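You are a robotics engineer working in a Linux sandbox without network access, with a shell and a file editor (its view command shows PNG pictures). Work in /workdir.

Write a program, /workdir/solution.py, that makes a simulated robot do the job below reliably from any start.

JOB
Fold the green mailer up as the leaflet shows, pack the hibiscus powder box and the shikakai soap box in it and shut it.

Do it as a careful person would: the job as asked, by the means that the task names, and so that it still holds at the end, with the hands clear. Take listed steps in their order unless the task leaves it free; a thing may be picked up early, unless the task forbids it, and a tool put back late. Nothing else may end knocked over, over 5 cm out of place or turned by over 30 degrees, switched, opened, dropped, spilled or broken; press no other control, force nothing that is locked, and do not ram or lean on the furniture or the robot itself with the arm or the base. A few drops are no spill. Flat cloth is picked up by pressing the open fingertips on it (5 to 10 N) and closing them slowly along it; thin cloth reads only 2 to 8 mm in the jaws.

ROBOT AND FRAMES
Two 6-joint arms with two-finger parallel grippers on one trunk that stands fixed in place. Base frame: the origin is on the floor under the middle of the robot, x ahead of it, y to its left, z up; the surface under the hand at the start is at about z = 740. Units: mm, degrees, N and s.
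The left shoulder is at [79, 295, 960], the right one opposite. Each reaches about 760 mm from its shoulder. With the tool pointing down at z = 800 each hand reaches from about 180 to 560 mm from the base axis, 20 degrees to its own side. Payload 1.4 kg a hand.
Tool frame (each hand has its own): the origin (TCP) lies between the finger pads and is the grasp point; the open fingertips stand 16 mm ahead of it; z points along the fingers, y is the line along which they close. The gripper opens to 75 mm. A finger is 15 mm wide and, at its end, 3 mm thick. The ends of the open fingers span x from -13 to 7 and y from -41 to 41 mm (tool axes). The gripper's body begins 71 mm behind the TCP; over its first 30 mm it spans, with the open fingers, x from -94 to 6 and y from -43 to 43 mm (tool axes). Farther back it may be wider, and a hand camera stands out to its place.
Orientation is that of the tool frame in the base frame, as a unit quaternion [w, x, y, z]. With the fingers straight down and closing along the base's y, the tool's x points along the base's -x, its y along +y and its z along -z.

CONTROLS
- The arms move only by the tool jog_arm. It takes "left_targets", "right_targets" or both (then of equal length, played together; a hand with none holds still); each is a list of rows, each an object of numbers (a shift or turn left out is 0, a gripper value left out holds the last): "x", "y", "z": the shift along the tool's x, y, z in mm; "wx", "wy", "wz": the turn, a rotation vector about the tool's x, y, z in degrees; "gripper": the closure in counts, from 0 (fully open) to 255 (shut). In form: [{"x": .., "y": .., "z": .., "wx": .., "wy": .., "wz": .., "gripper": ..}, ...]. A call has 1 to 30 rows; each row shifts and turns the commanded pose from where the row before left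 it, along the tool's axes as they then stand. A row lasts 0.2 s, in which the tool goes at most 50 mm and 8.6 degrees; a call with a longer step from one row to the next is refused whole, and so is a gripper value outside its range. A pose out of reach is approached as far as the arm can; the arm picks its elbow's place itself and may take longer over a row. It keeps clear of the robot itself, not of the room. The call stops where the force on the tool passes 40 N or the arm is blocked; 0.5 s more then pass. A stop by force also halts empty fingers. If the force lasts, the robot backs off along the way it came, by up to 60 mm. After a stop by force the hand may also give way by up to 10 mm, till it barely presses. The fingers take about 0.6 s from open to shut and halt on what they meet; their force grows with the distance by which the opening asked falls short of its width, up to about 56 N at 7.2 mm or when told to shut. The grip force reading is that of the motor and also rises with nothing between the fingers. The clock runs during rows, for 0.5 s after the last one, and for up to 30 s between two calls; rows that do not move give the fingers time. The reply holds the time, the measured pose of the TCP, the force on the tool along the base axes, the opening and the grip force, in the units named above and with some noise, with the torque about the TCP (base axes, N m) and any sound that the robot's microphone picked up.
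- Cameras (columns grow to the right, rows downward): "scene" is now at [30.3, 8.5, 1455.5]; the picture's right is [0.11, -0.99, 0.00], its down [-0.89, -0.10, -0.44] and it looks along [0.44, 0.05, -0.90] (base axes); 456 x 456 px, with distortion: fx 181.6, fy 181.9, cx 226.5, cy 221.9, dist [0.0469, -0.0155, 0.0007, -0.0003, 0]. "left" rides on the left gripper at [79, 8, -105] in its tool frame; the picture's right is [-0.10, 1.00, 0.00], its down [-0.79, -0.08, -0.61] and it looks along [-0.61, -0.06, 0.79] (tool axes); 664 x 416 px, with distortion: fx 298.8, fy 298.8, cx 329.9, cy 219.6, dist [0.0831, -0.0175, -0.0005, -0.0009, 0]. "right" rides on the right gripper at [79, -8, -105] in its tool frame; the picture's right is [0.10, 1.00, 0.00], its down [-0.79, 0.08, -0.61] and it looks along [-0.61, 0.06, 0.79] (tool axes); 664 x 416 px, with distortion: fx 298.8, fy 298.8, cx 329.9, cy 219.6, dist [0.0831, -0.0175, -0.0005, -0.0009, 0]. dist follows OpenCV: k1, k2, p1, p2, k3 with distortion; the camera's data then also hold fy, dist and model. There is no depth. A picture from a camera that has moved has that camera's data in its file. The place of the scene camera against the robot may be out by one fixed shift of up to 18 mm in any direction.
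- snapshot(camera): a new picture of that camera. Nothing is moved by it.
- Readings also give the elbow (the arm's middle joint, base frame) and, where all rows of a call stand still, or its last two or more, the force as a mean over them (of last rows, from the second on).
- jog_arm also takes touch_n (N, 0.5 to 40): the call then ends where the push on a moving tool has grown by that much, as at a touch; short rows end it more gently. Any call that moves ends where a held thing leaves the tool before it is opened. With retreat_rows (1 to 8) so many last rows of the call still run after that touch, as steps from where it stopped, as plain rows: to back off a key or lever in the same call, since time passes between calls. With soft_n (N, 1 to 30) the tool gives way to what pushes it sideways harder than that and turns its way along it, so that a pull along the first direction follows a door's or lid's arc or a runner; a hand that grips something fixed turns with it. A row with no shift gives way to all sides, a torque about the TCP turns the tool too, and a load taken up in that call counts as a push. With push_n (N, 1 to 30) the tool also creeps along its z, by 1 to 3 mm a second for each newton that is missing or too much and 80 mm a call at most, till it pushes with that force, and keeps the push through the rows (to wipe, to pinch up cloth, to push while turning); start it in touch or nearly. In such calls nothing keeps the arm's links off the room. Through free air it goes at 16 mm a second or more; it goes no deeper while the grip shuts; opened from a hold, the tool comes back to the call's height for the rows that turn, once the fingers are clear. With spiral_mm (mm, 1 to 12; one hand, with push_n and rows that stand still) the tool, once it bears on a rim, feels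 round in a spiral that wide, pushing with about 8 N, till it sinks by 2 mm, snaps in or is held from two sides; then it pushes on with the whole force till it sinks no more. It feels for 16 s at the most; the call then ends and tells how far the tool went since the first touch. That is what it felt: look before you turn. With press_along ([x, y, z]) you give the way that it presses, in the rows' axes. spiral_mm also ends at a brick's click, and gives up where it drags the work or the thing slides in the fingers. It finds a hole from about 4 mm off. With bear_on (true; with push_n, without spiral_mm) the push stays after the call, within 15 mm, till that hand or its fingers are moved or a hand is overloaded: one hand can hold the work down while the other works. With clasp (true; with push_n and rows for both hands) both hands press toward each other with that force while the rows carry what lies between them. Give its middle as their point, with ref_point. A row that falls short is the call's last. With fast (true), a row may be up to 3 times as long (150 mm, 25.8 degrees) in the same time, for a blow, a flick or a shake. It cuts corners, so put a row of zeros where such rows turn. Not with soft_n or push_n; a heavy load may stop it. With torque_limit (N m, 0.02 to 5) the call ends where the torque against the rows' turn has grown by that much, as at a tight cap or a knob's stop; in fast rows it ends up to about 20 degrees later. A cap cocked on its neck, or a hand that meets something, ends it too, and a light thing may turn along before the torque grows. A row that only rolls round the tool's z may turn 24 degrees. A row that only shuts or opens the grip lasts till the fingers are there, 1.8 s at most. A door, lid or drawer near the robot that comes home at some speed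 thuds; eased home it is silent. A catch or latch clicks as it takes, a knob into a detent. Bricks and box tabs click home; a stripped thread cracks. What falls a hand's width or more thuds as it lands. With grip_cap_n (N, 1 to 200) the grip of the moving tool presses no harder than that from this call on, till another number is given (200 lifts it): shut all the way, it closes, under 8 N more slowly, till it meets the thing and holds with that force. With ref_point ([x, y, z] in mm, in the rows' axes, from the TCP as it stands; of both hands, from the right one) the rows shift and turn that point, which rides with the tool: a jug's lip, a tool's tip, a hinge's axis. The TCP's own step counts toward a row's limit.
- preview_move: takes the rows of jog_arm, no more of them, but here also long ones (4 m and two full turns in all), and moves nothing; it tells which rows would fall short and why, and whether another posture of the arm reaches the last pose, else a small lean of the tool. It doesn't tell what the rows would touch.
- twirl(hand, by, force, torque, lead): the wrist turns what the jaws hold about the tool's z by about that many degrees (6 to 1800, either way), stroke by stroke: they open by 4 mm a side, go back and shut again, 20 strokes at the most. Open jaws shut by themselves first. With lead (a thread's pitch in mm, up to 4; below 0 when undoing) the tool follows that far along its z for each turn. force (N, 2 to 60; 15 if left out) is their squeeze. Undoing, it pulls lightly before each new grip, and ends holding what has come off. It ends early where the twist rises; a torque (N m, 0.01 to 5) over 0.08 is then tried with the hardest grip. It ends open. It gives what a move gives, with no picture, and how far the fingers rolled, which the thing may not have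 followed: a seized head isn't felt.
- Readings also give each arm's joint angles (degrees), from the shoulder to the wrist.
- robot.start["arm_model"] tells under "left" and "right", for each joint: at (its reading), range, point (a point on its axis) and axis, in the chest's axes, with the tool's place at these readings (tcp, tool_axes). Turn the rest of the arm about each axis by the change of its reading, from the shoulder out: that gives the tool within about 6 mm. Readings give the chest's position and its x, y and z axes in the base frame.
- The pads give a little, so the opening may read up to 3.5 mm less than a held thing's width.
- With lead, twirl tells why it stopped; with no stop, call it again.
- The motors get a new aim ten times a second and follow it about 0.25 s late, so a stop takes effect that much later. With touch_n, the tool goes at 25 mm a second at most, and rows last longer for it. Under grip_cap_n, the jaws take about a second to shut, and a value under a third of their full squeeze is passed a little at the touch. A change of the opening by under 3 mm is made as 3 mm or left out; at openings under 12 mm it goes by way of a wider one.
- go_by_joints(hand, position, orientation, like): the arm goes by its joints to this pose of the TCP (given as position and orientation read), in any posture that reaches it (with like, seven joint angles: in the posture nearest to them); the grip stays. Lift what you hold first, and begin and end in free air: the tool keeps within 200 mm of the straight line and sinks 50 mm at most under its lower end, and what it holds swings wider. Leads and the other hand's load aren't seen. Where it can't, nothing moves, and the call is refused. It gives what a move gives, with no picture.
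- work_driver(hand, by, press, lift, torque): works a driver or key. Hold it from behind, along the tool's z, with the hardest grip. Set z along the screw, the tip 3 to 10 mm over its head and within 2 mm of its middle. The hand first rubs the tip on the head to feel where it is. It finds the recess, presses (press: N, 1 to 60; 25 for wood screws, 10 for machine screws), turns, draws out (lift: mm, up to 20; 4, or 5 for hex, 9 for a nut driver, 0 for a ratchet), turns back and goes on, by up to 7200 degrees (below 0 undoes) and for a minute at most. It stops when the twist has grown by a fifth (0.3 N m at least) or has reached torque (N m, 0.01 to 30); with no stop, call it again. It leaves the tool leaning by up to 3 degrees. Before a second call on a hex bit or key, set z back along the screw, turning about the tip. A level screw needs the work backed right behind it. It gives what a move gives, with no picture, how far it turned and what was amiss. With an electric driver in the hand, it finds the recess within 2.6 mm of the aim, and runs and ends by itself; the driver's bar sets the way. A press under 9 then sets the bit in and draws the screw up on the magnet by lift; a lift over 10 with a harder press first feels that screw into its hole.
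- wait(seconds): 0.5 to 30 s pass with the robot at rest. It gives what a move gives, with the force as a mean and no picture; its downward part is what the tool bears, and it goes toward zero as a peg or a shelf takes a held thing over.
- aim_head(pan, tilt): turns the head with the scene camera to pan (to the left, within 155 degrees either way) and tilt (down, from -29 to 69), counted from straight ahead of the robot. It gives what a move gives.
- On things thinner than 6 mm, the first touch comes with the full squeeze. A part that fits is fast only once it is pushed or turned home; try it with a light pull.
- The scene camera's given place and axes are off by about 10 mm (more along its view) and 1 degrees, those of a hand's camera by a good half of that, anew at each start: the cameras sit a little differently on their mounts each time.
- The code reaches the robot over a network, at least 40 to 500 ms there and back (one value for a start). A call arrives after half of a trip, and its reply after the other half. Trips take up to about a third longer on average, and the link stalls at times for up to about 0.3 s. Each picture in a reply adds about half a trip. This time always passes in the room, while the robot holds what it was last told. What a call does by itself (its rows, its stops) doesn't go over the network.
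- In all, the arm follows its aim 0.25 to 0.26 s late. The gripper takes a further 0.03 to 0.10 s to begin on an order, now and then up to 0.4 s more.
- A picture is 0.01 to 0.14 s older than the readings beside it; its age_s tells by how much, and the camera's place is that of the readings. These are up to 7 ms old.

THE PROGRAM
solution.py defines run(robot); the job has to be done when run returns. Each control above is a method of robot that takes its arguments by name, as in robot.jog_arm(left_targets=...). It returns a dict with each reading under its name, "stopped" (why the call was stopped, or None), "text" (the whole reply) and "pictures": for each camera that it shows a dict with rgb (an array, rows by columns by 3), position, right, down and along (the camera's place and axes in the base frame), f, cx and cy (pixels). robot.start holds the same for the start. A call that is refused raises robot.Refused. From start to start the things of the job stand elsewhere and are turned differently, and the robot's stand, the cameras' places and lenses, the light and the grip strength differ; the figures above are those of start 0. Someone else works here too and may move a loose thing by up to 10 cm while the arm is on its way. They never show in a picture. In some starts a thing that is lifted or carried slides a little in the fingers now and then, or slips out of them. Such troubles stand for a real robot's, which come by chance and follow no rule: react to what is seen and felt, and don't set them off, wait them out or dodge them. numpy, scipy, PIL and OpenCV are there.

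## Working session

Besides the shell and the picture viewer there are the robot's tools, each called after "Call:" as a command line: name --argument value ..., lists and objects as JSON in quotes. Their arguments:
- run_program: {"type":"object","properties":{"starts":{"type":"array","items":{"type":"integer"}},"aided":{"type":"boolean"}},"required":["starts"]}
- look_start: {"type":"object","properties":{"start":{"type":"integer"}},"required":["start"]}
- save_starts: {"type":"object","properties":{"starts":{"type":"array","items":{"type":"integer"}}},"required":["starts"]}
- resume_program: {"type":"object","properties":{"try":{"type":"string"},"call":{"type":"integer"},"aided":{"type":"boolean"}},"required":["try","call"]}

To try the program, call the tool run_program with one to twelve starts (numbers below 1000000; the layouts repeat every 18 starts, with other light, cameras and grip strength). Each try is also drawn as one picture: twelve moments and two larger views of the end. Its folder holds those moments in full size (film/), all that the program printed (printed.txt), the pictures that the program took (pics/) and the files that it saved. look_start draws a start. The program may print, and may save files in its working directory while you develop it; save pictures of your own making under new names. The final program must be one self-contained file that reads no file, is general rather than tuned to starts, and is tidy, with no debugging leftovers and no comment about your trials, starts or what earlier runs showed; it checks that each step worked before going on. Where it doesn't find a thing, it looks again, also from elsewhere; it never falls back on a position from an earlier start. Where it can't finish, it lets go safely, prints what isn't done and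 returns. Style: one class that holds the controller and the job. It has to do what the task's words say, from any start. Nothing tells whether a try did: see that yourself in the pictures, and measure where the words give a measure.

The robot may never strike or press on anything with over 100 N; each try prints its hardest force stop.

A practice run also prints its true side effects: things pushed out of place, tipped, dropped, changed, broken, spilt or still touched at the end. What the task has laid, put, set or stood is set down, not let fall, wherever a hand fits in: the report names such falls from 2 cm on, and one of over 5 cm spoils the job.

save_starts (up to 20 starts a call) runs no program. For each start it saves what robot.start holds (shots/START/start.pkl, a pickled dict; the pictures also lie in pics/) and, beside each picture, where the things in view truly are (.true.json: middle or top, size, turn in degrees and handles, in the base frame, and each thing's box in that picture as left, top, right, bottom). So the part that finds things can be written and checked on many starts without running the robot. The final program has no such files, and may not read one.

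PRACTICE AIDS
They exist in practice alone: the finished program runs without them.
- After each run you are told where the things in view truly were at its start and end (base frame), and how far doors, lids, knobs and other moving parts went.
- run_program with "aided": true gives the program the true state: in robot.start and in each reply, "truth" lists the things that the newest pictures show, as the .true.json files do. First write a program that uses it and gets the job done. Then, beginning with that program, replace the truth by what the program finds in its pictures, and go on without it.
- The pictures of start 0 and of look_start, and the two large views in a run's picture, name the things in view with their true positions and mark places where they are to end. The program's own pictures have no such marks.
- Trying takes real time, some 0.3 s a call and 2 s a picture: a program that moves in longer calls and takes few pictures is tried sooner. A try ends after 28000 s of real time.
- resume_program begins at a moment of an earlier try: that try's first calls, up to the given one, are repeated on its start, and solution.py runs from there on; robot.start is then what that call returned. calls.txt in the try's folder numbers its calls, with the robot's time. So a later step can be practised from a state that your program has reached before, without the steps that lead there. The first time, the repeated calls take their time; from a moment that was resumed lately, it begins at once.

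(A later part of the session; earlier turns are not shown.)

```bash
cd /workdir; cat src/e_placing.py
```

```text
    # ------------------------------------------------------------------- where to work from

    def rehearse(self, variant, angles=None):
        """The moments that an action would pass, thinned out, and the folds that it would leave."""
        state = dict(vars(self))
        self.goal, self.jaws, self.holding, self.clicked = dict(self.goal), dict(self.jaws), set(), set()
        self.flip, self.worker, self.angles, self.script = *variant[:2], angles or self.angles, []
        variant.action()
        moments, angles = self.script, self.angles
        vars(self).update(state)
        script, last = [], {}
        for moment in moments:
            before = last.get(moment.hand)
            if (before is None or before.tcp is None or moment.tcp is None or norm(moment.tcp - before.tcp) > 15
                    or abs(moment.tool - before.tool).max() > 0.1 or norm(moment.force - before.force) > 5):
                script.append(moment)
                last[moment.hand] = moment
        return script, angles

    def card_leeway(self, angles, poses):
        """How far the mailer stays from what stands about and from tipping off the table."""
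        points = placed(card_samples(angles), poses)
        gap = np.min([on_map(self.room.things, points), cuboid_gap(points, TRUNK[:1]),
                      norm(points[..., :2]) - PEDESTAL], (0, -1))
        weight = placed(face_points(angles).mean(0)[None], poses)[..., 0, :]
        return np.minimum(gap + 5, on_map(self.room.support, weight) - 50) / 2

    def leeway(self, script, poses, rigid=ARM_BALLS):
        """What a script has to spare with the mailer at each pose; rigid balls must miss the card."""
        moves = [moment for moment in script if moment.tcp is not None]
        (yaw, centre), alive = on_table(poses), np.arange(len(poses))
        for moment in moves[::5] + moves[2::5]:
            alive = alive[inverse(moment.hand, centre[alive] + yaw[alive] @ moment.tcp,
                                  yaw[alive] @ moment.tool)[1] > HOPELESS]
        spare, arms = np.full(len(poses), HOPELESS), {}
        spare[alive] = AMPLE
        for moment in script:
            if moment.tcp is None:
                arms.pop(moment.hand, None)
                continue
            q, margin, command = self.postures(moment, poses[alive])
            turn, origin = yaw[alive], centre[alive]
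            chain = forward(moment.hand, q)._replace(tcp=origin + turn @ moment.tcp, tool=turn @ moment.tool)
            balls = arms[moment.hand] = arm_balls(chain, moment.opening)
            own, card = (balls[:, :rigid] - origin[:, None]) @ turn, panel_cuboids(panel_frames(moment.angles))
            gaps = [self.room_gap(balls, RADII) - 5, (cuboid_gap(balls, TRUNK) - RADII).min(1) - 3,
                    (np.minimum(cuboid_gap(own, card), own[..., 2]) - RADII[:rigid]).min(1) + 4]
            if len(arms) == 2:
                gaps += [arm_gap(arms[hand], arms[OTHER[hand]]) - 8 for hand in SIDE]
            if moment.place[2] < 13 or moment.force[2] < -8:
                gaps.append(on_map(self.room.support, origin + turn @ moment.place) - 10)
            least = np.min([spare[alive], margin, joint_margin(command) + 5, *np.array(gaps) / 2], 0)
            spare[alive], keep = np.maximum(least, HOPELESS), least > HOPELESS
            alive, arms = alive[keep], {hand: balls[keep] for hand, balls in arms.items()}
        return spare

    def discomfort(self, script, poses):
        """The cost of doing a script with the mailer at each pose."""
        spare = self.leeway(script, poses.reshape(-1, 3)).reshape(poses.shape[:-1])
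        alive = spare > HOPELESS
        for moment in [moment for moment in script if moment.tcp is not None][::12]:
            spare[alive] = np.minimum(spare[alive], self.card_leeway(moment.angles, poses[alive]))
        return np.where(spare > HOPELESS, 40 * (AMPLE - spare) + 60 * np.maximum(3 - spare, 0), 1e4)

    def tolls(self, staying):
        """The cost of taking the mailer one step through each of POSES; staying names boxes that are not to move."""
        toll = 4 + 15 * np.maximum(6 - self.card_leeway(self.angles, POSES), 0) + 30 * nearness(POSES, self.snags)
        card, (yaw, centre) = depth_inside(discs(card_samples(self.angles), 20)), on_table(POSES)
        for name in set(self.boxes) - self.packed:
            corners = (box_corners(name, self.boxes[name]) - centre[..., None, :]) @ yaw
            toll += (120 if name in staying else 6) * (on_map(card, corners).max(-1) > -5)
        toll[[0, -1]] = toll[:, [0, -1]] = 1e3
        return toll

    def course(self, cost, toll):
        """The cost still to come from each of POSES, and the cheapest chain of poses from here.

        As the mailer is not placed exactly, it ends where the poses round about are cheap too.
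        """
        steps = np.mgrid[-1:2, -1:2, -1:2].transpose(1, 2, 3, 0)
        about = uniform_filter(np.minimum(cost, 1000), 3, mode='wrap')
        to_come = cost = cost + 0.3 * (about - about.min())
        for _ in range(70):
            to_come = np.minimum(cost, grey_erosion(to_come, structure=-3 * norm(steps), mode='wrap') + toll)
        cell = np.int32(np.round((self.pose - POSES[0, 0, 0]) / POSE_STEP))
        cells = [np.r_[np.clip(cell[:2], 1, np.array(cost.shape[:2]) - 2), cell[2]]]
        while len(cells) < 80:
            here, around = tuple(cells[-1] % cost.shape), cells[-1] + steps.reshape(-1, 3)
            if to_come[here] >= cost[here]:
                break
            cells.append(around[np.argmin(to_come[tuple((around % cost.shape).T)] + 3 * norm(steps).ravel())])
        return to_come, np.array([self.pose, *POSES[0, 0, 0] + np.array(cells)[1:] * POSE_STEP])

    def zone(self, script, pose, path=()):
        """Map of the distance into where the card or the hands' low parts pass at a box's height."""
        points = [placed(card_samples(self.angles), step) for step in path]
        moves = [moment for moment in script if moment.tcp is not None]
        points += [placed(card_samples(moment.angles), pose) for moment in moves[::12]]
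        radii = [np.full(len(part), 14) for part in points]
        for moment in moves:
            points.append(self.balls(moment.hand, self.postures(moment, pose)[0], moment.opening))
            radii.append(RADII + 8)
        points, radii = np.concatenate(points), np.concatenate(radii)
        low = points[:, 2] - radii < TABLE + 28
        return depth_inside(cv2.morphologyEx(np.uint8(discs(points[low], radii[low])), cv2.MORPH_CLOSE, np.ones((9, 9))) > 0)

    def crowding(self, script, poses, discomfort):
        """The cost of boxes lying where a script needs room, with the mailer at each pose."""
        sample = poses.reshape(-1, 3)[np.argmin(discomfort)]
        zone, cost = self.zone(script, sample), 0
        for name in set(self.boxes) - self.packed:
            turn = sample[2] - poses[..., 2]
            seen = turned(spin(Z, turn), self.boxes[name] - poses * [1, 1, 0]) + sample * [1, 1, 0] + turn[..., None] * Z
            cost += (500 if name in self.stuck else 50) * np.clip(intrusion(zone, name, seen) / 25 + 0.4, 0, 1)
        return cost

    def foresee(self, stages):
        """Notes where the stages will probably need room, so that boxes are put out of their way."""
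        angles, pose, poses = self.angles, self.pose, POSES[::2, ::2, ::2].reshape(-1, 3)
        for stage in stages:
            scripts, ends = zip(*(self.rehearse(variant, angles) for variant in stage.variants))
            cost = np.array([self.discomfort(script, poses) for script in scripts]) + 0.3 * pose_gap(poses, pose)
            variant, best = np.unravel_index(np.argmin(cost), cost.shape)
            angles, pose = ends[variant], poses[best]
            self.later_zones[stage.title] = self.zone(scripts[variant], pose)

    def prepare(self, stage):
        """Moves the mailer, and boxes that are in the way, till a stage can be done; says how."""
        self.spot_boxes(self.view('scene'))
        for name in sorted(set(BOXES) - self.packed - set(self.boxes)):
            self.locate_box(name)
        scripts = [self.rehearse(variant)[0] for variant in stage.variants]
        fields, movable, self.stuck = None, self.angles['lid'] < 45, set()

        def discomforts(poses):
            return [self.discomfort(script, poses) + 120 * nearness(poses, self.failed_at) for script in scripts]

        def costs(poses, discomforts):
            return [discomfort + self.crowding(script, poses, discomfort)
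                    + (self.blocking(variant.box, [variant.worker], poses) if variant.box else 0)
                    for script, variant, discomfort in zip(scripts, stage.variants, discomforts)]

        for attempt in range(20):
            here = np.ravel(costs(self.pose[None], discomforts(self.pose[None])))
            slack, path = 160 + 15 * attempt, [self.pose]
            if movable and min(here) > slack:
                fields, toll = fields or discomforts(POSES), self.tolls(self.stuck)
                there = costs(POSES, fields)
                to_come, path = self.course(np.min(there, 0), toll)
            if len(path) == 1 or min(here) < at_poses(to_come, path[:1])[0] + slack:
                self.require(min(here) < 1e4, 'there is no room to work')
                if not self.clear_boxes(self.zone(scripts[np.argmin(here)], self.pose)):
                    return stage.variants[np.argmin(here)]
                continue
            best = np.argmin([at_poses(field, path[-1:])[0] for field in there])
            if self.clear_boxes(self.zone(scripts[best], path[-1], path)):
                continue
            if self.angles['front'] > 60 and self.carry(path):
                self.look()
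            else:
                movable = self.drag(to_come, toll)
        raise Setback('the mailer could not be brought into place')

    # ------------------------------------------------------------------------ moving the mailer

    def front_grip(self, x, tool, height, angle=89, force=0, opening=None):
        """Fingers on either face of the standing front wall."""
        return Way(on_card('front', {'front': angle}, x, -56.5 - height + CARD / 2), spin(X, 90 - angle) @ tool,
                   -force * Z, opening=opening)

    def take_front(self, hand, x, tool):
        grip = partial(self.front_grip, x, tool, angle=self.angles['front'])
        self.approach(hand, grip(110, opening=32), grip(76))
        self.move(hand, grip(36), step=10)
        self.pinch(hand, self.front_grip(x, tool, 36)._replace(folds={'front': 89}))

    def let_go(self, hand):
        way = self.goal[hand]._replace(force=0 * Z, folds={})
        self.move(hand, way, way, way._replace(opening=30), way, way, way._replace(place=way.place + 78 * Z), step=20)

    def carry(self, path):
        """Slides the mailer along as much of a path as one grip on its front wall allows."""
        self.flip, options = 1, []
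        for hand in SIDE:
            for toward, lean, x in product((0, 180), (0, 20, 38, -20), (28, -28)):
                tool = leaning(lean, toward)
                reach, hold = ([self.moment(hand, self.front_grip(x, tool, height))] for height in (110, 36))
                spare = np.minimum.accumulate(np.minimum(self.leeway(reach, path, BULKY_BALLS),
                                                         self.leeway(hold, path, BULKY_BALLS)))
                steps = np.sum(spare > 2)
                options.append((steps + 0.2 * spare[steps - 1] - 0.01 * abs(lean), steps, hand, x, tool))
        _, steps, hand, x, tool = max(options, key=lambda option: option[0])
        if steps < 2:
            return False
        self.rest(OTHER[hand])
        self.take_front(hand, x, tool)
        way, rows = self.front_grip(x, tool, 38), []
        for self.pose in np.r_[path[:1], (path[:steps - 2] + path[1:steps - 1] + path[2:steps]) / 3, [path[steps - 1]]]:
            rows += self.rows_to(hand, rows[-1] if rows else self.aim[hand], way, 14, 3.5)
        self.play(hand, rows)
        self.check_card(hand)
        self.let_go(hand)
        return True

    def plan_drag(self, to_come, toll):
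        """The fingertip's pulls on the flat card, best first, each judged with the best one after it."""
        pulls = np.concatenate([length * np.stack(cos_sin(np.arange(0, 360, 22.5)), 1)
                                for length in (20, 45, 80, 130, 200)])
        folded = norm(np.array([on_card(list(PANELS)[panel_at(grab)], self.angles, *grab) for grab in GRABS])
                      - np.c_[GRABS, 0 * GRABS[:, 0]]) > 8
        grabs, pulls = np.repeat(GRABS[~folded], len(pulls), 0), np.tile(pulls, (np.sum(~folded), 1))

        def pulled(poses):
            ends, start = dragged(poses, grabs, pulls)
            tips = np.array([start, start + pulls])
            reach = np.min([norm(tips - base[:2]).max(0) for base in ARM_BASE.values()], 0)
            able = (reach < 540) & np.all((tips[..., 0] > 250) & (on_map(self.room.support, tips) > 25), 0)
            fare = (at_poses(toll, ends) + at_poses(toll, (poses + ends) / 2)) * norm(pulls) / 80
            return ends, np.where(able, 12 + fare, np.inf)

        ends, fare = pulled(self.pose[None])
        able = np.nonzero(np.isfinite(fare))[0]
        further, second_fare = pulled(ends[able, None])
        stopping, going_on = at_poses(to_come, ends[able]), (at_poses(to_come, further) + second_fare).min(1)
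        order = able[np.argsort(fare[able] + np.minimum(stopping, going_on) + 0.3 * stopping)]
        return zip(grabs[order], pulls[order], ends[order])

    def finger_pull(self, start, pull, height):
        """A hand and its lean for drawing a fingertip from start (base frame), and the ways of it."""
        self.flip, options = 1, []
        for hand, lean, roll in product(SIDE, (0, 18, 36, 55), (0, 70, -70)):
            tool = leaning(lean, heading(start + pull / 2 - ARM_BASE[hand][:2])) @ spin(Z, roll)
            ways = [Way(*self.from_base(np.r_[at, TABLE + height + up], tool), opening=0)
                    for at, up in ((start, 55), (start, 0), (start + pull, 0), (start + pull, 55))]
            spare = self.leeway([self.moment(hand, way) for way in ways], self.pose[None], BULKY_BALLS)[0]
            options.append((spare - 0.06 * lean - 0.01 * abs(roll), hand, ways))
        merit, hand, ways = max(options, key=lambda option: option[0])
        return (hand, ways) if merit > 1 - min(len(self.failed_at), 3) else None

    def pull(self, hand, ways, force):
        hover, start, end, _ = ways
        self.approach(hand, hover, start._replace(place=start.place + 9 * Z))
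        self.move(hand, start._replace(place=start.place - 6 * Z), start._replace(force=-force * Z), step=10)
        self.move(hand, end._replace(force=force * (0.55 * unit(end.place - start.place) - Z)), step=14)
        self.lift_off(hand, 55)
        self.rest(*SIDE)

    def drag(self, to_come, toll):
        """Draws the flat mailer some way with a fingertip, and says whether that can be done."""
        for grab, pull, end in islice(self.plan_drag(to_come, toll), 40):
            plan = self.finger_pull(placed(np.r_[grab, 0][None], self.pose)[0, :2], pull, CARD / 2)
            if plan:
                if not self.clear_boxes(self.zone([], end, np.linspace(self.pose, end, 8))):
                    self.pull(*plan, 6)
                    start, self.pose = self.pose, (self.pose + 3 * end) / 4
                    self.glance()
                    if pose_gap(self.pose, start) < 0.2 * pose_gap(end, start):
                        self.snags.append((start + end) / 2)
                return True
        return False

    # ------------------------------------------------------------------------- moving the boxes

    def box_way(self, pose, lean, height, opening=None):
        """Fingers across a box at a pose of the base frame."""
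        return Way(*self.from_base(np.r_[pose[:2], TABLE + height], leaning(lean, pose[2])), point=PAD_CENTRE,
                   opening=opening)

    def box_postures(self, hand, poses, lean):
        """Joint readings, and their margins, on a box at each pose and above it."""
        tools = leaning(lean, poses[:, 2])
        return [readings_for(hand, self.errors[hand], on_table(poses)[1] + height * Z - tools @ PAD_CENTRE, tools)
                for height in (11, 75)]

    def box_leeway(self, hand, name, poses, lean, without=()):
        """What the hand has to spare on a box at each pose; with without=None, only within its reach."""
        spare = np.full(len(poses), AMPLE)
        for q, margin in self.box_postures(hand, poses, lean):
            spare = np.minimum(spare, margin)
            if without is not None:
                spare = np.minimum(spare, self.clearance(hand, q, FULL_OPENING, (name, 'table', *without)) / 2 + 3)
        return spare

    def box_grips(self, name, hands, leans, without=()):
        """The ways to take a box, best first: hand, lean and the box's pose as that grip has it."""
        poses = self.boxes[name] + [[0, 0, 0], [0, 0, 180]]
        grips = [(spare - 0.05 * abs(lean), hand, lean, pose) for hand, lean in product(hands, leans)
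                 for spare, pose in zip(self.box_leeway(hand, name, poses, lean, without), poses)
                 if spare > 2.5 - min(len(self.failed_at), 3)]
        return [grip[1:] for grip in sorted(grips, key=lambda grip: -grip[0])]

    def blocking(self, name, packers, poses):
        """The cost of the mailer's standing, at each pose, between the arms and a box.

        A box that no packer can take as it lies costs more, as it has to be moved first.
        """
        direct = self.box_grips(name, packers, [PACKING_LEAN], ['mailer'])
        place = self.boxes[name][:2]
        grips = direct or self.box_grips(name, SIDE, BOX_LEANS, ['mailer'])[:2] or [
            (hand, PACKING_LEAN, np.r_[place, heading(place - ARM_BASE[hand][:2])]) for hand in SIDE]
        (yaw, centre), card, gaps = on_table(poses), panel_cuboids(panel_frames(self.angles)), []
        for hand, lean, pose in grips:
            q = np.concatenate([q for q, _ in self.box_postures(hand, pose[None], lean)])
            balls = self.balls(hand, q, FULL_OPENING)[:, :BULKY_BALLS:2].reshape(-1, 3)
            gap = cuboid_gap((balls - centre[..., None, :]) @ yaw, card) - np.tile(RADII[:BULKY_BALLS:2], 2)
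            gaps.append(gap.min(-1))
        return 12 * np.maximum(45 - np.max(gaps, 0), 0) + (0 if direct else 200)

    def slide_aside(self, cost):
        """Takes the mailer to where a cost is lower, round the boxes, and says whether it did."""
        if self.angles['front'] < 60 or not self.carry(self.course(cost, self.tolls(BOXES))[1]):
            return False
        self.look()
        return True

    def has_box(self, hand, name):
        return abs(self.reading[hand + '_opening'] - BOXES[name][1] + 1) < 6

    def pick(self, hand, name, pose, lean):
        """Takes a box after a last look at it; gives the pose that it had."""
        self.fly(hand, self.box_way(pose, lean, 80, FULL_OPENING))
        found = find_box(self.view(hand), name, self.on_the_table)
        if found and found[1] < 2.5:
            change = found[0] - pose
            change[2] = wrap(2 * change[2]) / 2
            self.boxes[name], pose = found[0], pose + change
            self.require(norm(change) < 20, f'the {name} was moved')
        else:
            self.spot_boxes(self.view('scene'))
            self.require(norm(self.boxes[name][:2] - pose[:2]) < 15, f'the {name} was moved')
        at = partial(self.box_way, pose, lean)
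        self.move(hand, at(36))
        self.settle(hand)
        self.move(hand, at(11), step=10)
        self.settle(hand, 5, 2)
        self.require(self.reached(hand)[2] < 18, f'the fingers came down on the {name}')
        self.grip(hand, 0, rows=7, cap=18)
        self.require(self.has_box(hand, name), f'the {name} is not in the jaws')
        tool = leaning(lean, pose[2])
        self.load[hand] = (box_corners(name, pose) - on_table(pose)[1] - 11 * Z) @ tool + PAD_CENTRE
        del self.boxes[name]
        self.move(hand, at(60), step=15)
        return pose

    def set_down(self, hand, name, at, *slide):
        """Lowers a box from 35 mm and lets go; at gives the way for a height, slide what comes between."""
        self.move(hand, at(35), step=12)
        self.settle(hand, 1.5, 2)
        self.require(self.has_box(hand, name), f'the {name} slipped out')
        self.move(hand, at(8), *slide, step=6)
        self.move(hand, self.goal[hand]._replace(force=0 * Z, opening=BOXES[name][1] + 7),
                  *[self.goal[hand]._replace(force=0 * Z)] * 2, at(14), at(65), step=15)
        self.load[hand] = None

    def put(self, hand, name, pose, lean):
        at = partial(self.box_way, pose, lean)
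        self.fly(hand, at(60))
        self.set_down(hand, name, at)
        self.boxes[name] = pose

    def transfer(self, name, grip, deliver):
        """Picks a box and delivers it; if that fails with the box in hand, it is put back."""
        self.flip, (hand, lean, pose) = 1, grip
        pose = self.pick(hand, name, pose, lean)
        try:
            deliver()
        except Setback:
            if self.load[hand] is not None and self.has_box(hand, name):
                self.put(hand, name, pose, lean)
            raise
        self.rest(hand)

    def parking_places(self, name, zone):
        """Poses for a box outside a zone, and the cost of each."""
        spots = MAP_POINTS[::4, ::4].reshape(-1, 3)
        card = depth_inside(discs(self.card_points(), 14))
        free = (on_map(self.room.support, spots) > 55) & (on_map(self.room.things, spots) > 65) & (
            on_map(card, spots) < -65)
        for other in set(self.boxes) - self.packed - {name}:
            free &= norm(spots[:, :2] - self.boxes[other][:2]) > 115
        poses = np.array([(x, y, yaw) for x, y, _ in spots[free] for yaw in range(-180, 180, 20)])
        cost = 20 * np.maximum(intrusion(zone, name, poses) + 20, 0) + 0.05 * norm(poses[:, :2] - self.boxes[name][:2])
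        for later in self.later_zones.values():
            cost += np.clip(intrusion(later, name, poses) + 45, 0, 40)
        return poses, cost

    def packing_cost(self, name, poses, packers, without=('mailer',)):
        """How hard it would be to take a box for packing from each pose."""
        spare = np.max([self.box_leeway(hand, name, poses + [0, 0, turn], PACKING_LEAN, without)
                        for hand in packers or SIDE for turn in (0, 180)], 0)
        return (40 if packers else 6) * np.clip(10 - spare, 0, 14)

    def park(self, name, zone, packers=()):
        """Puts a box out of a zone, where it can be taken for packing (by one of the packers).

        It counts as stuck if no place is much farther out of the zone.
        """
        self.locate_box(name)
        self.rest(*SIDE)
        poses, cost = self.parking_places(name, zone)
        rough_cost, options = cost + self.packing_cost(name, poses, packers, None), []
        for hand, lean, pose in self.box_grips(name, SIDE, BOX_LEANS)[:5]:
            order = np.argsort(rough_cost + 10 * (AMPLE - self.box_leeway(hand, name, poses, lean, None)))
            best = np.r_[order[:100], order[100:800:7]]
            spare = self.box_leeway(hand, name, poses[best], lean)
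            total = cost[best] + self.packing_cost(name, poses[best], packers) + 15 * (AMPLE - spare)
            total[spare < 7 - len(self.failed_at)] = np.inf
            options.append((total.min() + 10 * len(options), (hand, lean, pose), poses[best[np.argmin(total)]]))
        total, grip, target = min(options, key=lambda option: option[0], default=(np.inf, None, None))
        if np.isfinite(total):
            if packers or intrusion(zone, name, target) < intrusion(zone, name, self.boxes[name]) - 12:
                return self.transfer(name, grip, partial(self.put, grip[0], name, target, grip[1]))
        elif packers or not options:
            blocked = self.blocking(name, (), self.pose) > 300
            if blocked and self.slide_aside(self.blocking(name, (), POSES)) or self.draw_box(name):
                return
        self.require(not packers, f'the {name} cannot be reached')
        self.stuck.add(name)

    def draw_box(self, name):
        """Draws a box that cannot be gripped to where it can, with a fingertip on its top; says whether it did."""
        start = self.boxes[name]
        pulls = np.concatenate([length * np.stack([*cos_sin(np.arange(0, 360, 15)), np.zeros(24)], 1)
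                                for length in (30, 60, 90, 130)])
        ends, passed = start + pulls, start + pulls * np.array([0.5, 1])[:, None, None]
        others = [box_corners(other, pose) for other, pose in self.boxes.items() if other not in {name, *self.packed}]
        in_the_way = np.maximum(depth_inside(discs(np.concatenate([self.card_points(), *others]), 22)), -self.room.things)
        room = np.minimum(on_map(self.room.support, ends) - 45, -intrusion(in_the_way, name, passed).max(0))
        spare = np.max([self.box_leeway(hand, name, ends + [0, 0, turn], lean)
                        for hand, lean, turn in product(SIDE, BOX_LEANS, (0, 180))], 0)
        merit = np.minimum(spare, 10) + np.minimum(room, 0) - 0.02 * norm(pulls)
        for end in ends[np.argsort(-merit)[:12]]:
            plan = self.finger_pull(start[:2], (end - start)[:2], BOXES[name][2] - 1)
            if plan:
                self.pull(*plan, 5)
                self.boxes[name] = end
                return True
        return False

    def clear_boxes(self, zone):
        """Parks a box that lies in a zone, or notes that it is stuck; says whether there was one."""
        for name in sorted(set(self.boxes) - self.packed - self.stuck):
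            if intrusion(zone, name, self.boxes[name]) > -4:
                self.park(name, zone)
                return True
        return False
```

```bash
cd /workdir; cat src/c_control.py
```

```text
# ---------------------------------------------------------------------------------- control

# A waypoint in the mailer's frame: the tool's point (tool frame) is to be at place and to put force
# and torque (N mm) on what it touches; opening sets the jaws; folds is how the card then stands.
Way = namedtuple('Way', 'place tool force point opening torque folds',
                 defaults=(np.zeros(3), TIP, None, np.zeros(3), {}))
# The same without the mirror, as a rehearsal notes it; without a tcp the hand goes to rest.
Moment = namedtuple('Moment', 'hand tcp tool place force torque opening angles', defaults=[None] * 7)
Variant = namedtuple('Variant', 'flip worker action box', defaults=[None])
Stage = namedtuple('Stage', 'title done folds variants')

REST = np.array([5, -24, 110, 78, 90, 0.0])                # joint angles of an arm that is drawn in
TALLEST_THING = TABLE + 280
WALL_FITTINGS = 22                                        # frames and sills may stand out of a wall so far
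POSE_STEP = np.array([20, 20, 7.5])
POSES = np.mgrid[220:641:20, -360:281:20, -180:180:7.5].transpose(1, 2, 3, 0)
AMPLE, HOPELESS = 14.0, -6.0                              # leeway, in degrees or in steps of 2 mm
GRABS = np.array([(194, 0), (-194, 0), (105, 186), (-105, 186), (0, 257), (0, 30),
                  (116, 88), (-116, 88), (116, -88), (-116, -88)], float)
PAD_CENTRE = np.array([0, 0, 10.0])
PACKING_LEAN, BOX_LEANS = 31, (0, 16, 31, 45, -16)
LID_HINGE = np.array([0, 57, 64.4])
NOWHERE = np.full(MAP_POINTS.shape[:2], -100.0)          # an empty zone
EAR_IN, STANDING, TUCKED = 81, 80, 66                     # degrees of an ear, a side and the lid
ATTEMPTS = 8
SIDE_SHAPES = [(90, 82, 98)] + [(outer, top, inner) for outer in range(4, 70, 8)
                                for top, inner in ((0, 12), (15, 25), (28, 48), (39, 70), (50, 65))]


class Setback(Exception):
    """A step did not go as it should."""


def at_poses(field, poses):
    """Interpolates a field that is given on POSES."""
    index = (poses - POSES[0, 0, 0]) / POSE_STEP
    index[..., :2] = np.clip(index[..., :2], 0, np.array(field.shape[:2]) - 1)
    return map_coordinates(field, np.moveaxis(index, -1, 0), order=1, mode='grid-wrap')


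def pose_gap(poses, other):
    """How far poses are from another one; a degree counts as 2.5 mm."""
    return np.hypot(norm((poses - other)[..., :2]), 2.5 * wrap((poses - other)[..., 2]))


def nearness(poses, others):
    return sum(np.exp(-np.square(pose_gap(poses, other) / 35)) for other in others)


def intrusion(zone, name, poses):
    """How far a box at each pose reaches into a zone."""
    outline = np.array([(x, y, 0) for x, y in product((-0.5, 0, 0.5), repeat=2)]) * BOXES[name]
    return on_map(zone, placed(outline, poses)).max(-1)


def dragged(poses, grabs, pulls):
    """Where the flat blank gets to when a fingertip on it at grabs is drawn by pulls (base frame)."""
    def rotated(yaw, v):
        c, s = cos_sin(yaw)
        return np.stack([c * v[..., 0] - s * v[..., 1], s * v[..., 0] + c * v[..., 1]], -1)

    yaw, lever = poses[..., 2], grabs - [0, 65]
    for _ in range(5):
        arm = rotated(yaw, lever)
        moment = arm[..., 0] * pulls[..., 1] - arm[..., 1] * pulls[..., 0]
        yaw = yaw + np.degrees(0.138 * moment / (17000 + norm(lever)**2))
    finger = poses[..., :2] + rotated(poses[..., 2], grabs)
    return np.concatenate([finger + 0.9 * pulls - rotated(yaw, grabs), yaw[..., None]], -1), finger


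def blend(a, b, share):
    return a @ from_vector(share * to_vector(a.T @ b))


def heading(direction):
    return np.degrees(np.arctan2(direction[1], direction[0]))


def leaning(lean, toward=0):
    """Fingers down, but pointing lean degrees toward a heading; the camera trails."""
    return spin(Z, toward) @ spin(Y, -lean) @ DOWN


def along_side(angle, lean):
    """Fingers pointing inward along a side wall that stands at an angle, leaning toward the lid."""
    return spin(Y, 90 - angle) @ leaning(lean, 90)


def low_corner(tool, y=0):
    """The lower corner of a fingertip that is y from the middle, in the tool frame."""
    return TIP + [-5.5 * np.sign(round(tool[2, 0], 2)), y, 0]


def astride(name, angles, at, azimuth, tilt=0, off=0, **more):
    """Fingers on either face of a panel, come in from an azimuth of the flat blank."""
    out = spin(Z, azimuth) @ X
    across = np.cross(out, Z)
    tool = panel_frames(angles)[name][0] @ spin(across, tilt) @ pointing(-out, across)
    return Way(on_card(name, angles, *at, off), tool, folds=angles, **more)


def side_angles(outer, top, inner):
    return {'outerR': outer, 'topR': top, 'innerR': inner}


def sided(action, flip):
    """An action on one side of the mailer, done by the hand of that side."""
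    return Variant(flip, 'right' if flip > 0 else 'left', action)


class MailerJob:
    """Drives the robot through the job.

    Steps are written for the mailer's right side, with one hand as the worker and the other as its
    helper; flip = -1 mirrors them. While script is a list they are only rehearsed into it.
    """

    def __init__(self, robot):
        self.robot, self.reading = robot, robot.start
        self.random = np.random.default_rng(0)
        self.errors = {hand: ERROR_MEAN for hand in SIDE}
        self.aim = {hand: self.measured(hand) for hand in SIDE}
        self.bias = {hand: np.zeros(3) for hand in SIDE}
        self.jaws = {hand: FULL_OPENING for hand in SIDE}
        self.goal = {}
        self.holding = set()
        self.loose_grip = False                           # the jaws only wedge the card, so they may seem empty
        self.load = {hand: None for hand in SIDE}
        self.clicks = 0
        self.flip, self.worker, self.script = 1, 'right', None
        self.pose, self.angles = None, {name: 0.0 for name in FOLDS}
        self.moving, self.clicked = (), set()
        self.boxes, self.packed, self.stuck = {}, set(), set()
        self.failed_at, self.snags = [], []               # poses of the mailer where a stage or a pull failed
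        self.room, self.scene_camera, self.wood, self.later_zones = None, None, {}, {}

    # ------------------------------------------------------------------------ readings, frames

    def call(self, control, **arguments):
        try:
            self.reading = getattr(self.robot, control)(**arguments)
        except self.robot.Refused as refusal:
            raise Setback(f'{control} was refused: {refusal}') from None
        self.clicks += sum(line.count('click') for line in self.reading['text'].splitlines()
                           if line.startswith('heard'))
        short = max((float(amount) for amounts in re.findall(r'short by ([\d.]+) mm and ([\d.]+)', self.reading['text'])
                     for amount in amounts), default=0)
        if self.reading['stopped'] or short > 5:
            self.aim.update({hand: self.measured(hand) for hand in SIDE
                             if self.reading['stopped'] or hand + '_targets' in arguments})
            raise Setback(self.reading['stopped'] or 'a move fell short')

    def measured(self, hand):
        w, x, y, z = self.reading[hand + '_orientation']
        return np.array(self.reading[hand + '_position'], float), Rotation.from_quat([x, y, z, w]).as_matrix()

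    def joints(self, hand):
        return inverse(hand, *self.measured(hand))[0]

    def opening(self, hand, rehearsed):
        return self.reading[hand + '_opening'] if self.script is None else rehearsed

    def require(self, condition, trouble):
        if self.script is None and not condition:
            raise Setback(trouble)

    @property
    def helper(self):
        return OTHER[self.worker]

    def mirrored(self, angles):
        """Folds as the steps see them, and back."""
        swap = {'R': 'L', 'L': 'R'} if self.flip < 0 else {}
        return {name[:-1] + swap.get(name[-1], name[-1]): angle for name, angle in angles.items()}

    def fold(self, name):
        return self.mirrored(self.angles)[name]

    def expect(self, folds):
        self.angles = {**self.angles, **self.mirrored(folds)}

    def moment(self, hand, way):
        across = np.array([self.flip, 1, 1])
        return Moment(hand, (way.place - way.tool @ way.point) * across,
                      way.tool * across[:, None] * [1, self.flip, 1], way.place * across,
                      way.force * across, way.torque * across * self.flip, self.jaws[hand], self.angles)

    def from_base(self, place, tool):
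        """A place and an orientation of the base frame as the steps see them."""
        yaw, centre = on_table(self.pose)
        across = np.array([self.flip, 1, 1])
        return (place - centre) @ yaw * across, yaw.T @ tool * across[:, None] * [1, self.flip, 1]

    def reached(self, hand):
        """Where the working point of the hand's last waypoint really is."""
        if self.script is not None:
            return self.goal[hand].place
        tcp, tool = self.from_base(*true_pose(hand, self.errors[hand], self.joints(hand)))
        return tcp + tool @ self.goal[hand].point

    # --------------------------------------------------------------------------------- moving

    def postures(self, moment, poses):
        """Joint readings for a moment, their margin, and the command that also gives its force.

        The joints are springs, so a force is a deflection.
        """
        yaw, centre = on_table(poses)
        q, margin = readings_for(moment.hand, self.errors[moment.hand], centre + yaw @ moment.tcp,
                                 yaw @ moment.tool)
        chain = forward(moment.hand, q)
        load = joint_torques(chain, chain.tcp + yaw @ (moment.place - moment.tcp), yaw @ moment.force,
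                             yaw @ moment.torque)
        return q, margin, q + np.degrees(load / STIFFNESS)

    def joints_for(self, hand, way):
        _, margin, command = self.postures(self.moment(hand, way), self.pose)
        self.require(margin > HOPELESS, 'a pose is out of reach')
        return np.clip(command, LIMITS[:, 0] + 1, LIMITS[:, 1] - 1)

    def note(self, hand, way):
        self.goal[hand] = way
        self.expect(way.folds)
        if way.opening is not None:
            self.jaws[hand] = float(np.clip(way.opening, 0, FULL_OPENING))
            if way.opening > 12:
                self.holding.discard(hand)
        if self.script is not None:
            self.script.append(self.moment(hand, way))

    def play(self, hand, rows, cap=None):
        """Sends rows of (TCP, orientation, opening or None), given as the readings would be."""
        options, targets, aims, sources = {} if cap is None else {'grip_cap_n': cap}, [], [self.aim[hand]], []
        for source, (tcp, tool, opening) in enumerate(rows):
            shift, turn = tcp - aims[-1][0], to_vector(aims[-1][1].T @ tool)
            count = int(max(norm(shift) / 48, norm(turn) / 8.4)) + 1
            for _ in range(count):
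                last_tcp, last_tool = aims[-1]
                step = np.r_[shift @ last_tool, turn] / count
                targets.append(dict(zip(('x', 'y', 'z', 'wx', 'wy', 'wz'), step.tolist())))
                if opening is not None:
                    targets[-1]['gripper'] = round(255 * (1 - opening / FULL_OPENING))
                aims.append((last_tcp + shift / count, last_tool @ from_vector(turn / count)))
                sources.append(source)
        for first in range(0, len(targets), 30):
            try:
                self.call('jog_arm', **{hand + '_targets': targets[first:first + 30]}, **options)
            except Setback as setback:
                lost = re.search(r'row (\d+).*held thing', str(setback))
                if not (lost and self.loose_grip):
                    raise
                return self.play(hand, rows[sources[first + int(lost[1]) - 1]:], cap)
            self.aim[hand] = aims[min(first + 30, len(targets))]

    def rows_to(self, hand, start, way, step, turn):
        chain = forward(hand, self.joints_for(hand, way))
        shift = chain.tcp + self.bias[hand] - start[0]
        count = max(1, int(np.ceil(max(norm(shift) / step, norm(to_vector(start[1].T @ chain.tool)) / turn))))
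        opening = None if way.opening is None else self.jaws[hand]
        return [(start[0] + shift * share, blend(start[1], chain.tool, share), opening)
                for share in np.arange(1, count + 1) / count]

    def move(self, hand, *ways, step=30, turn=8, cap=None):
        """Straight through waypoints, at most step (mm) and turn (degrees) a row."""
        rows = []
        for way in ways:
            self.note(hand, way)
            if self.script is None:
                rows += self.rows_to(hand, rows[-1] if rows else self.aim[hand], way, step, turn)
        self.play(hand, rows, cap)

    def grip(self, hand, opening, rows=3, cap=200):
        self.move(hand, *[self.goal[hand]._replace(opening=opening)] * rows, cap=cap)

    def settle(self, hand, tolerance=0.8, tries=3):
        """In free air: takes out what friction and weight leave between command and hand."""
        for _ in range(tries):
            miss = self.goal[hand].place - self.reached(hand)
            if norm(miss) < tolerance:
                break
            self.require(norm(miss) < 35, 'the hand is held up by something')
            self.bias[hand] = self.bias[hand] + 0.9 * spin(Z, self.pose[2]) @ (miss * [self.flip, 1, 1])
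            self.move(hand, self.goal[hand])

    def dwell(self, seconds):
        if self.script is None:
            self.call('wait', seconds=seconds)

    def balls(self, hand, q, opening):
        tcp, tool = true_pose(hand, self.errors[hand], q)
        return arm_balls(forward(hand, q)._replace(tcp=tcp, tool=tool), opening)

    def room_gap(self, balls, radii):
        things = np.hypot(np.maximum(on_map(self.room.things, balls), 0), np.maximum(balls[..., 2] - TALLEST_THING, 0))
        walls = on_map(self.room.bounds, balls) - np.interp(balls[..., 2] - TABLE, [60, 140], [0, WALL_FITTINGS])
        return (np.minimum(things, walls) - radii).min(-1)

    def clearance(self, hand, q, opening, without=()):
        """The room that an arm and its load have at joint readings q (one a row).

        without may name boxes, the 'mailer' and the 'table'.
        """
        balls, radii = self.balls(hand, q, opening), RADII
        if self.load[hand] is not None:
            tcp, tool = true_pose(hand, self.errors[hand], q)
            balls = np.concatenate([balls, tcp[:, None] + self.load[hand] @ np.swapaxes(tool, 1, 2)], 1)
            radii = np.r_[RADII, np.full(len(self.load[hand]), 10)]
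        solids = [(spin(Z, pose[2]), np.r_[pose[:2], TABLE + BOXES[name][2] / 2], BOXES[name] / 2)
                  for name, pose in self.boxes.items() if name not in {*without, *self.packed}]
        if 'mailer' not in without:
            solids += panel_cuboids(placed_frames(self.pose, self.angles))
        other = self.balls(OTHER[hand], self.joints(OTHER[hand]), self.jaws[OTHER[hand]])
        gap = cuboid_gap(balls, solids + TRUNK)
        gap = np.minimum(gap, (cdist(balls.reshape(-1, 3), other) - RADII).min(1).reshape(gap.shape) - 15)
        if 'table' not in without:
            gap = np.minimum(gap, balls[..., 2] - TABLE)
        return np.minimum((gap - radii).min(1), self.room_gap(balls, radii))

    def detours(self, hand, ends):
        """Postures to fly by: the ends drawn back, raised and set upright, and some high ones."""
        tcps, tools = [], []
        for q in ends:
            chain = forward(hand, q)
            upright = np.degrees(np.arccos(np.clip(-chain.tool[2, 2], -1, 1))) * unit(np.cross(chain.tool[:, 2], -Z))
            inward = unit((ARM_BASE[hand] - chain.tcp) * [1, 1, 0])
            for back, up, near, share in ((45, 0, 0, 0), (100, 0, 0, 0), (0, 50, 0, 0), (0, 120, 0, 0),
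                                          (40, 70, 0, 0.3), (0, 130, 50, 0.5), (0, 60, 70, 0),
                                          (0, 200, 30, 0.5), (0, 200, 110, 0.8)):
                tcps.append(chain.tcp - back * chain.tool[:, 2] + up * Z + near * inward)
                tools.append(from_vector(share * upright) @ chain.tool)
        q, margin = inverse(hand, np.array(tcps), np.array(tools))
        spread = self.random.uniform([-20, -10, 70, 20, 60, -100], [60, 45, 130, 80, 120, 100], (24, 6))
        return np.r_[q[margin > 2], spread, [REST]]

    def route(self, hand, start, end, opening):
        """Joint readings along a path that keeps clear of everything, and the room at each."""
        nodes = np.r_[[start, end], self.detours(hand, (start, end))]
        gaps = self.clearance(hand, nodes, opening)
        keep = (gaps > min(15, *gaps[:2]) - 1) | (np.arange(len(nodes)) < 2)
        nodes, gaps = nodes[keep], gaps[keep]
        balls = self.balls(hand, nodes, opening)[:, ::3]
        length = np.maximum(norm(balls[:, None] - balls).max(-1), 2 * abs(nodes[:, None] - nodes).max(-1))
        cost, legs = length + 40, {}
        while True:
            before, path = dijkstra(cost, indices=0, return_predecessors=True)[1], [1]
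            while path[0] != 0:
                path.insert(0, before[path[0]])
            unseen = [leg for leg in zip(path, path[1:]) if leg not in legs]
            if not unseen:
                break
            for a, b in unseen:
                q = np.linspace(nodes[a], nodes[b], int(length[a, b] / 14) + 2)[1:]
                gap = self.clearance(hand, q, opening)
                away = norm(self.balls(hand, q, opening)[:, None, ::3] - balls[:2]).max(-1)
                wanted = np.minimum(32, (gaps[:2] - 3 + 0.25 * away).min(1))
                legs[a, b] = q, gap
                cost[a, b] += np.sum(np.square(np.maximum(wanted - gap, 0)) + 500 * (gap < min(3, *gaps[:2]) - 3))
        legs = [legs[leg] for leg in zip(path, path[1:])]
        least = min(3, *gaps[:2]) - 6 - 2 * min(len(self.failed_at), 3)
        self.require(min(gap.min() for _, gap in legs) > least, 'there is no free way for the arm')
        return legs

    def travel(self, hand, end, opening=None):
        """Flies to a posture, the slower the less room there is."""
        other = OTHER[hand]
        between = cdist(self.balls(hand, end, FULL_OPENING), self.balls(other, self.joints(other), FULL_OPENING))
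        if other not in self.holding and (between - RADII - RADII[:, None]).min() < 40:
            self.rest(other)
        start = inverse(hand, *self.aim[hand])[0]
        width = max(self.reading[hand + '_opening'], opening or 0)
        rows, last = [], self.aim[hand]
        for postures, gaps in self.route(hand, start, end, width):
            fine = np.linspace(start, postures[-1], 4 * len(postures) + 1)[1:]
            chain, start = forward(hand, fine), postures[-1]
            for i, (tcp, tool, gap) in enumerate(zip(chain.tcp, chain.tool, np.repeat(gaps, 4))):
                pace = np.clip(gap / 50, 0.4, 1)
                if i == len(fine) - 1 or norm(tcp - last[0]) > 40 * pace or norm(to_vector(last[1].T @ tool)) > 6.3 * pace + 0.4:
                    rows.append((tcp, tool, None))
                    last = tcp, tool
            if gaps[-1] < 60:
                rows.append(rows[-1])
        if opening is not None:
            rows[len(rows) // 3] = rows[len(rows) // 3][:2] + (opening,)
            self.jaws[hand] = opening
        self.bias[hand] = np.zeros(3)
        self.play(hand, rows, cap=200 if self.load[hand] is None else None)

    def fly(self, hand, way):
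        self.note(hand, way)
        if self.script is None:
            self.travel(hand, self.joints_for(hand, way), None if way.opening is None else self.jaws[hand])

    def rest(self, *hands):
        for hand in hands:
            if self.script is not None:
                self.script.append(Moment(hand))
            elif abs(inverse(hand, *self.aim[hand])[0] - REST).max() > 1:
                self.travel(hand, REST, 0)

    def approach(self, hand, hover, *near):
        """Flies to hover, makes sure that the mailer is still there, and comes to rest nearer by."""
        self.fly(hand, hover)
        if self.script is None and not self.holding:
            self.require(not self.mailer_moved(), 'the mailer was moved')
        if near:
            self.move(hand, *near)
            self.settle(hand)

    def lift_off(self, hand, height):
        place, tool = self.reached(hand), self.goal[hand].tool
        self.move(hand, Way(place + 5 * Z, tool), Way(place + height * Z, tool))
        self.holding.discard(hand)

    def pinch(self, hand, way, cap=200):
        self.move(hand, way._replace(opening=0), way, way, way, step=6, cap=cap)
        self.holding.add(hand)
        self.check_card(hand)

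    def check_card(self, hand):
        self.require(1.0 < self.opening(hand, CARD) < 12, 'the card is not in the jaws')

    def withdraw(self, hand):
        """Lets go of whatever the hand has and draws it out, along its fingers if it can."""
        q = self.joints(hand)
        self.holding.discard(hand)
        tcp, tool = self.measured(hand)
        opening = self.reading[hand + '_opening']
        if self.load[hand] is None and (self.drawn_in(hand) or self.clearance(hand, q[None], opening)[0] > 15):
            return
        self.load[hand] = None
        self.jaws[hand] = min(max(opening + 12, 30), FULL_OPENING) if opening > 1 else 0
        rows = [(self.aim[hand][0] + (tcp - self.aim[hand][0]) * share, blend(self.aim[hand][1], tool, share), None)
                for share in (0.25, 0.5, 0.75, 1)] + [(tcp, tool, self.jaws[hand])] * 3
        directions = unit([-tool[:, 2], Z * 0.4 - tool[:, 2], Z - tool[:, 2], Z])
        postures, margin = inverse(hand, tcp + 60 * directions, np.array([tool] * 4))
        merit = np.minimum(self.clearance(hand, postures, self.jaws[hand]), 25) + 5 * np.minimum(margin, 0)
        direction = directions[np.argmax(merit - 3 * np.arange(4))]
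        self.play(hand, rows + [(tcp + direction * d, tool, None) for d in range(10, 61, 10)], cap=200)

    def recover(self):
        """Brings both hands clear and gives the arms a known command again."""
        self.loose_grip = False
        for action in (self.withdraw, self.rest, self.anchor):
            for hand in sorted(SIDE, key=lambda hand: hand in self.holding):
                for _ in range(3):
                    try:
                        action(hand)
                        break
                    except Setback:
                        continue

    def drawn_in(self, hand):
        return abs(self.joints(hand) - REST).max() < 20

    def anchor(self, hand):
        if self.drawn_in(hand):
            chain = forward(hand, REST)
            self.call('go_by_joints', hand=hand, position=chain.tcp.tolist(),
                      orientation=np.roll(Rotation.from_matrix(chain.tool).as_quat(), 1).tolist())
            self.aim[hand] = chain.tcp, chain.tool
```

```bash
cd /workdir; W=170 sh dev/s.sh 092_start36 150 400 | cut -c1-170 | head -120; cat dev/s.sh dev/q.sh
```

```text
154 LOOK 0.91 4s 320,-114,15 mv5.5,4.0,0.3 f=87 feR=-8 wR=9 feL=-10
158 LOOK 0.86 4s 319,-114,14 mv6.6,3.9,0.7 f=87 feR=-7 wR=9 feL=-11/-8
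158 SAVE the back wall is not up t360 real297
159 COURSE 319,-114,14 -> 360,80,-82 cost 57 togo 165
159 > park shikakai soap box
161 BOX shik 359,299,-36 true 361,300,749,-36,0
163 > pick left shikakai soap box 359,299,-36
170 > put left shikakai soap box 460,320,0
176 COURSE 319,-114,14 -> 360,80,-82 cost 7 togo 113
176 > carry
191 LOOK 0.93 6s 365,44,-67 mv-4.0,4.3,0.7 f=86 feR=-8 wR=10 feL=-8
191 COURSE 365,44,-67 -> 360,80,-82 cost 7 togo 26
191 > carry
204 LOOK 0.91 6s 363,81,-83 mv-3.2,2.7,-0.1 f=86 feR=-8 wR=10 feL=-8
204 PREP back wall is n 363,81,-83 1 right leeway 13 61s
204 SAVE prepared t447 real358
205 > hold_down
216 LOOK 0.93 6s 362,80,-83 mv-3.4,3.9,-0.2 f=87 feR=-8 wR=10 feL=-7
226 > hold_down
239 LOOK 0.94 7s 366,80,-82 mv-4.3,2.3,0.7 f=86 b=83 feR=-8 feL=-8
239 SAVE the right ears are not in t542 real424
240 COURSE 366,80,-82 -> 440,80,-90 cost 0 togo 45
240 > carry
254 LOOK 0.87 6s 438,82,-90 mv-3.3,2.3,-0.1 f=86 b=80 feR=-8 feL=-9
254 PREP right ears are 438,82,-90 1 right leeway 14 24s
254 SAVE prepared t571 real448
255 > hold_front
267 LOOK 0.91 8s 436,80,-91 mv-4.8,2.6,0.5 f=89 b=79 feR=-8 feL=-9
267 > push_ear back
276 > push_ear front
289 LOOK 0.94 5s 436,81,-90 mv-3.7,2.0,0.4 f=87 b=70 beR=86 feR=92 feL=-8
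289 SAVE the left ears are not in t678 real526
290 COURSE 436,81,-90 -> 480,-20,-90 cost 0 togo 38
290 > carry
305 LOOK 0.93 6s 484,-19,-90 mv-4.8,1.9,0.5 f=87 b=70 beR=86 feR=92 feL=-8
305 PREP left ears are  484,-19,-90 -1 left leeway 14 24s
305 SAVE prepared t703 real550
306 > hold_front
319 LOOK 0.91 9s 487,-19,-90 mv6.8,2.2,0.0 f=88 b=71 beR=86 feR=95/92 feL=-7
319 > push_ear back
329 > push_ear front
345 LOOK 0.93 5s 489,-17,-90 mv3.8,3.0,-0.1 f=87 b=71 beR=86 feR=92 beL=85 feL=95
345 SAVE the right side is not locked t810 real650
346 COURSE 489,-17,-90 -> 460,40,-98 cost 1 togo 58
346 > carry
359 LOOK 0.85 6s 461,37,-98 mv-3.1,3.1,-0.1 f=86 b=71 beR=87 feR=92 beL=85 feL=95
359 PREP right side is  461,37,-98 1 right leeway 14 22s
359 SAVE prepared t834 real672
360 > hold_front
372 LOOK 0.91 9s 461,34,-98 mv-5.7,1.9,0.2 f=89 b=71 beR=86 feR=92 beL=86 feL=95
372 > pry innerR
388 LOOK 0.93 10s 461,34,-98 mv-5.5,2.2,0.4 f=89 b=71 iR=8/10 beR=86 feR=92 beL=85 feL=95
388 > crease_side
388 > take_edge innerR
399 > nudge_back
# sh dev/s.sh run_startK [from] [to]: summary ; with F=1 all lines
cd /workdir; awk -v a=${2:-0} -v b=${3:-99999} '$1>=a && $1<=b || !($1 ~ /^[0-9]+$/)' runs/$1/trace.txt | { [ -n "$F" ] && cat || grep -v '^[0-9]* [lr] n'; } | grep -v "TEXT stops so far: [0-9]*\(, the hardest at [0-9]* N\)\?$" | sed -e 's/ oR=90 tR=82 iR=98 beR=90 feR=90/ [R]/; s/ oL=90 tL=82 iL=98 beL=90 feL=90/ [L]/; s/front=/f=/; s/back=/b=/' | cut -c1-${W:-170}
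cd /workdir; for d in runs/$1_start*; do r=$(basename $d); echo "== $r"; sh dev/s.sh $r | grep -E "SETBACK|TEXT|SAVE the|CRASH|Trace|END|> put|draw_box" | grep -v "TEXT stopped" | sed -e 's/SAVE the //; s/ is not.*//; s/ are not.*//; s/; the commanded.*//; s/ powder box//; s/ soap box//; s/(the readings.*//' | cut -c1-110 | tr '\n' ';'; echo; done
```

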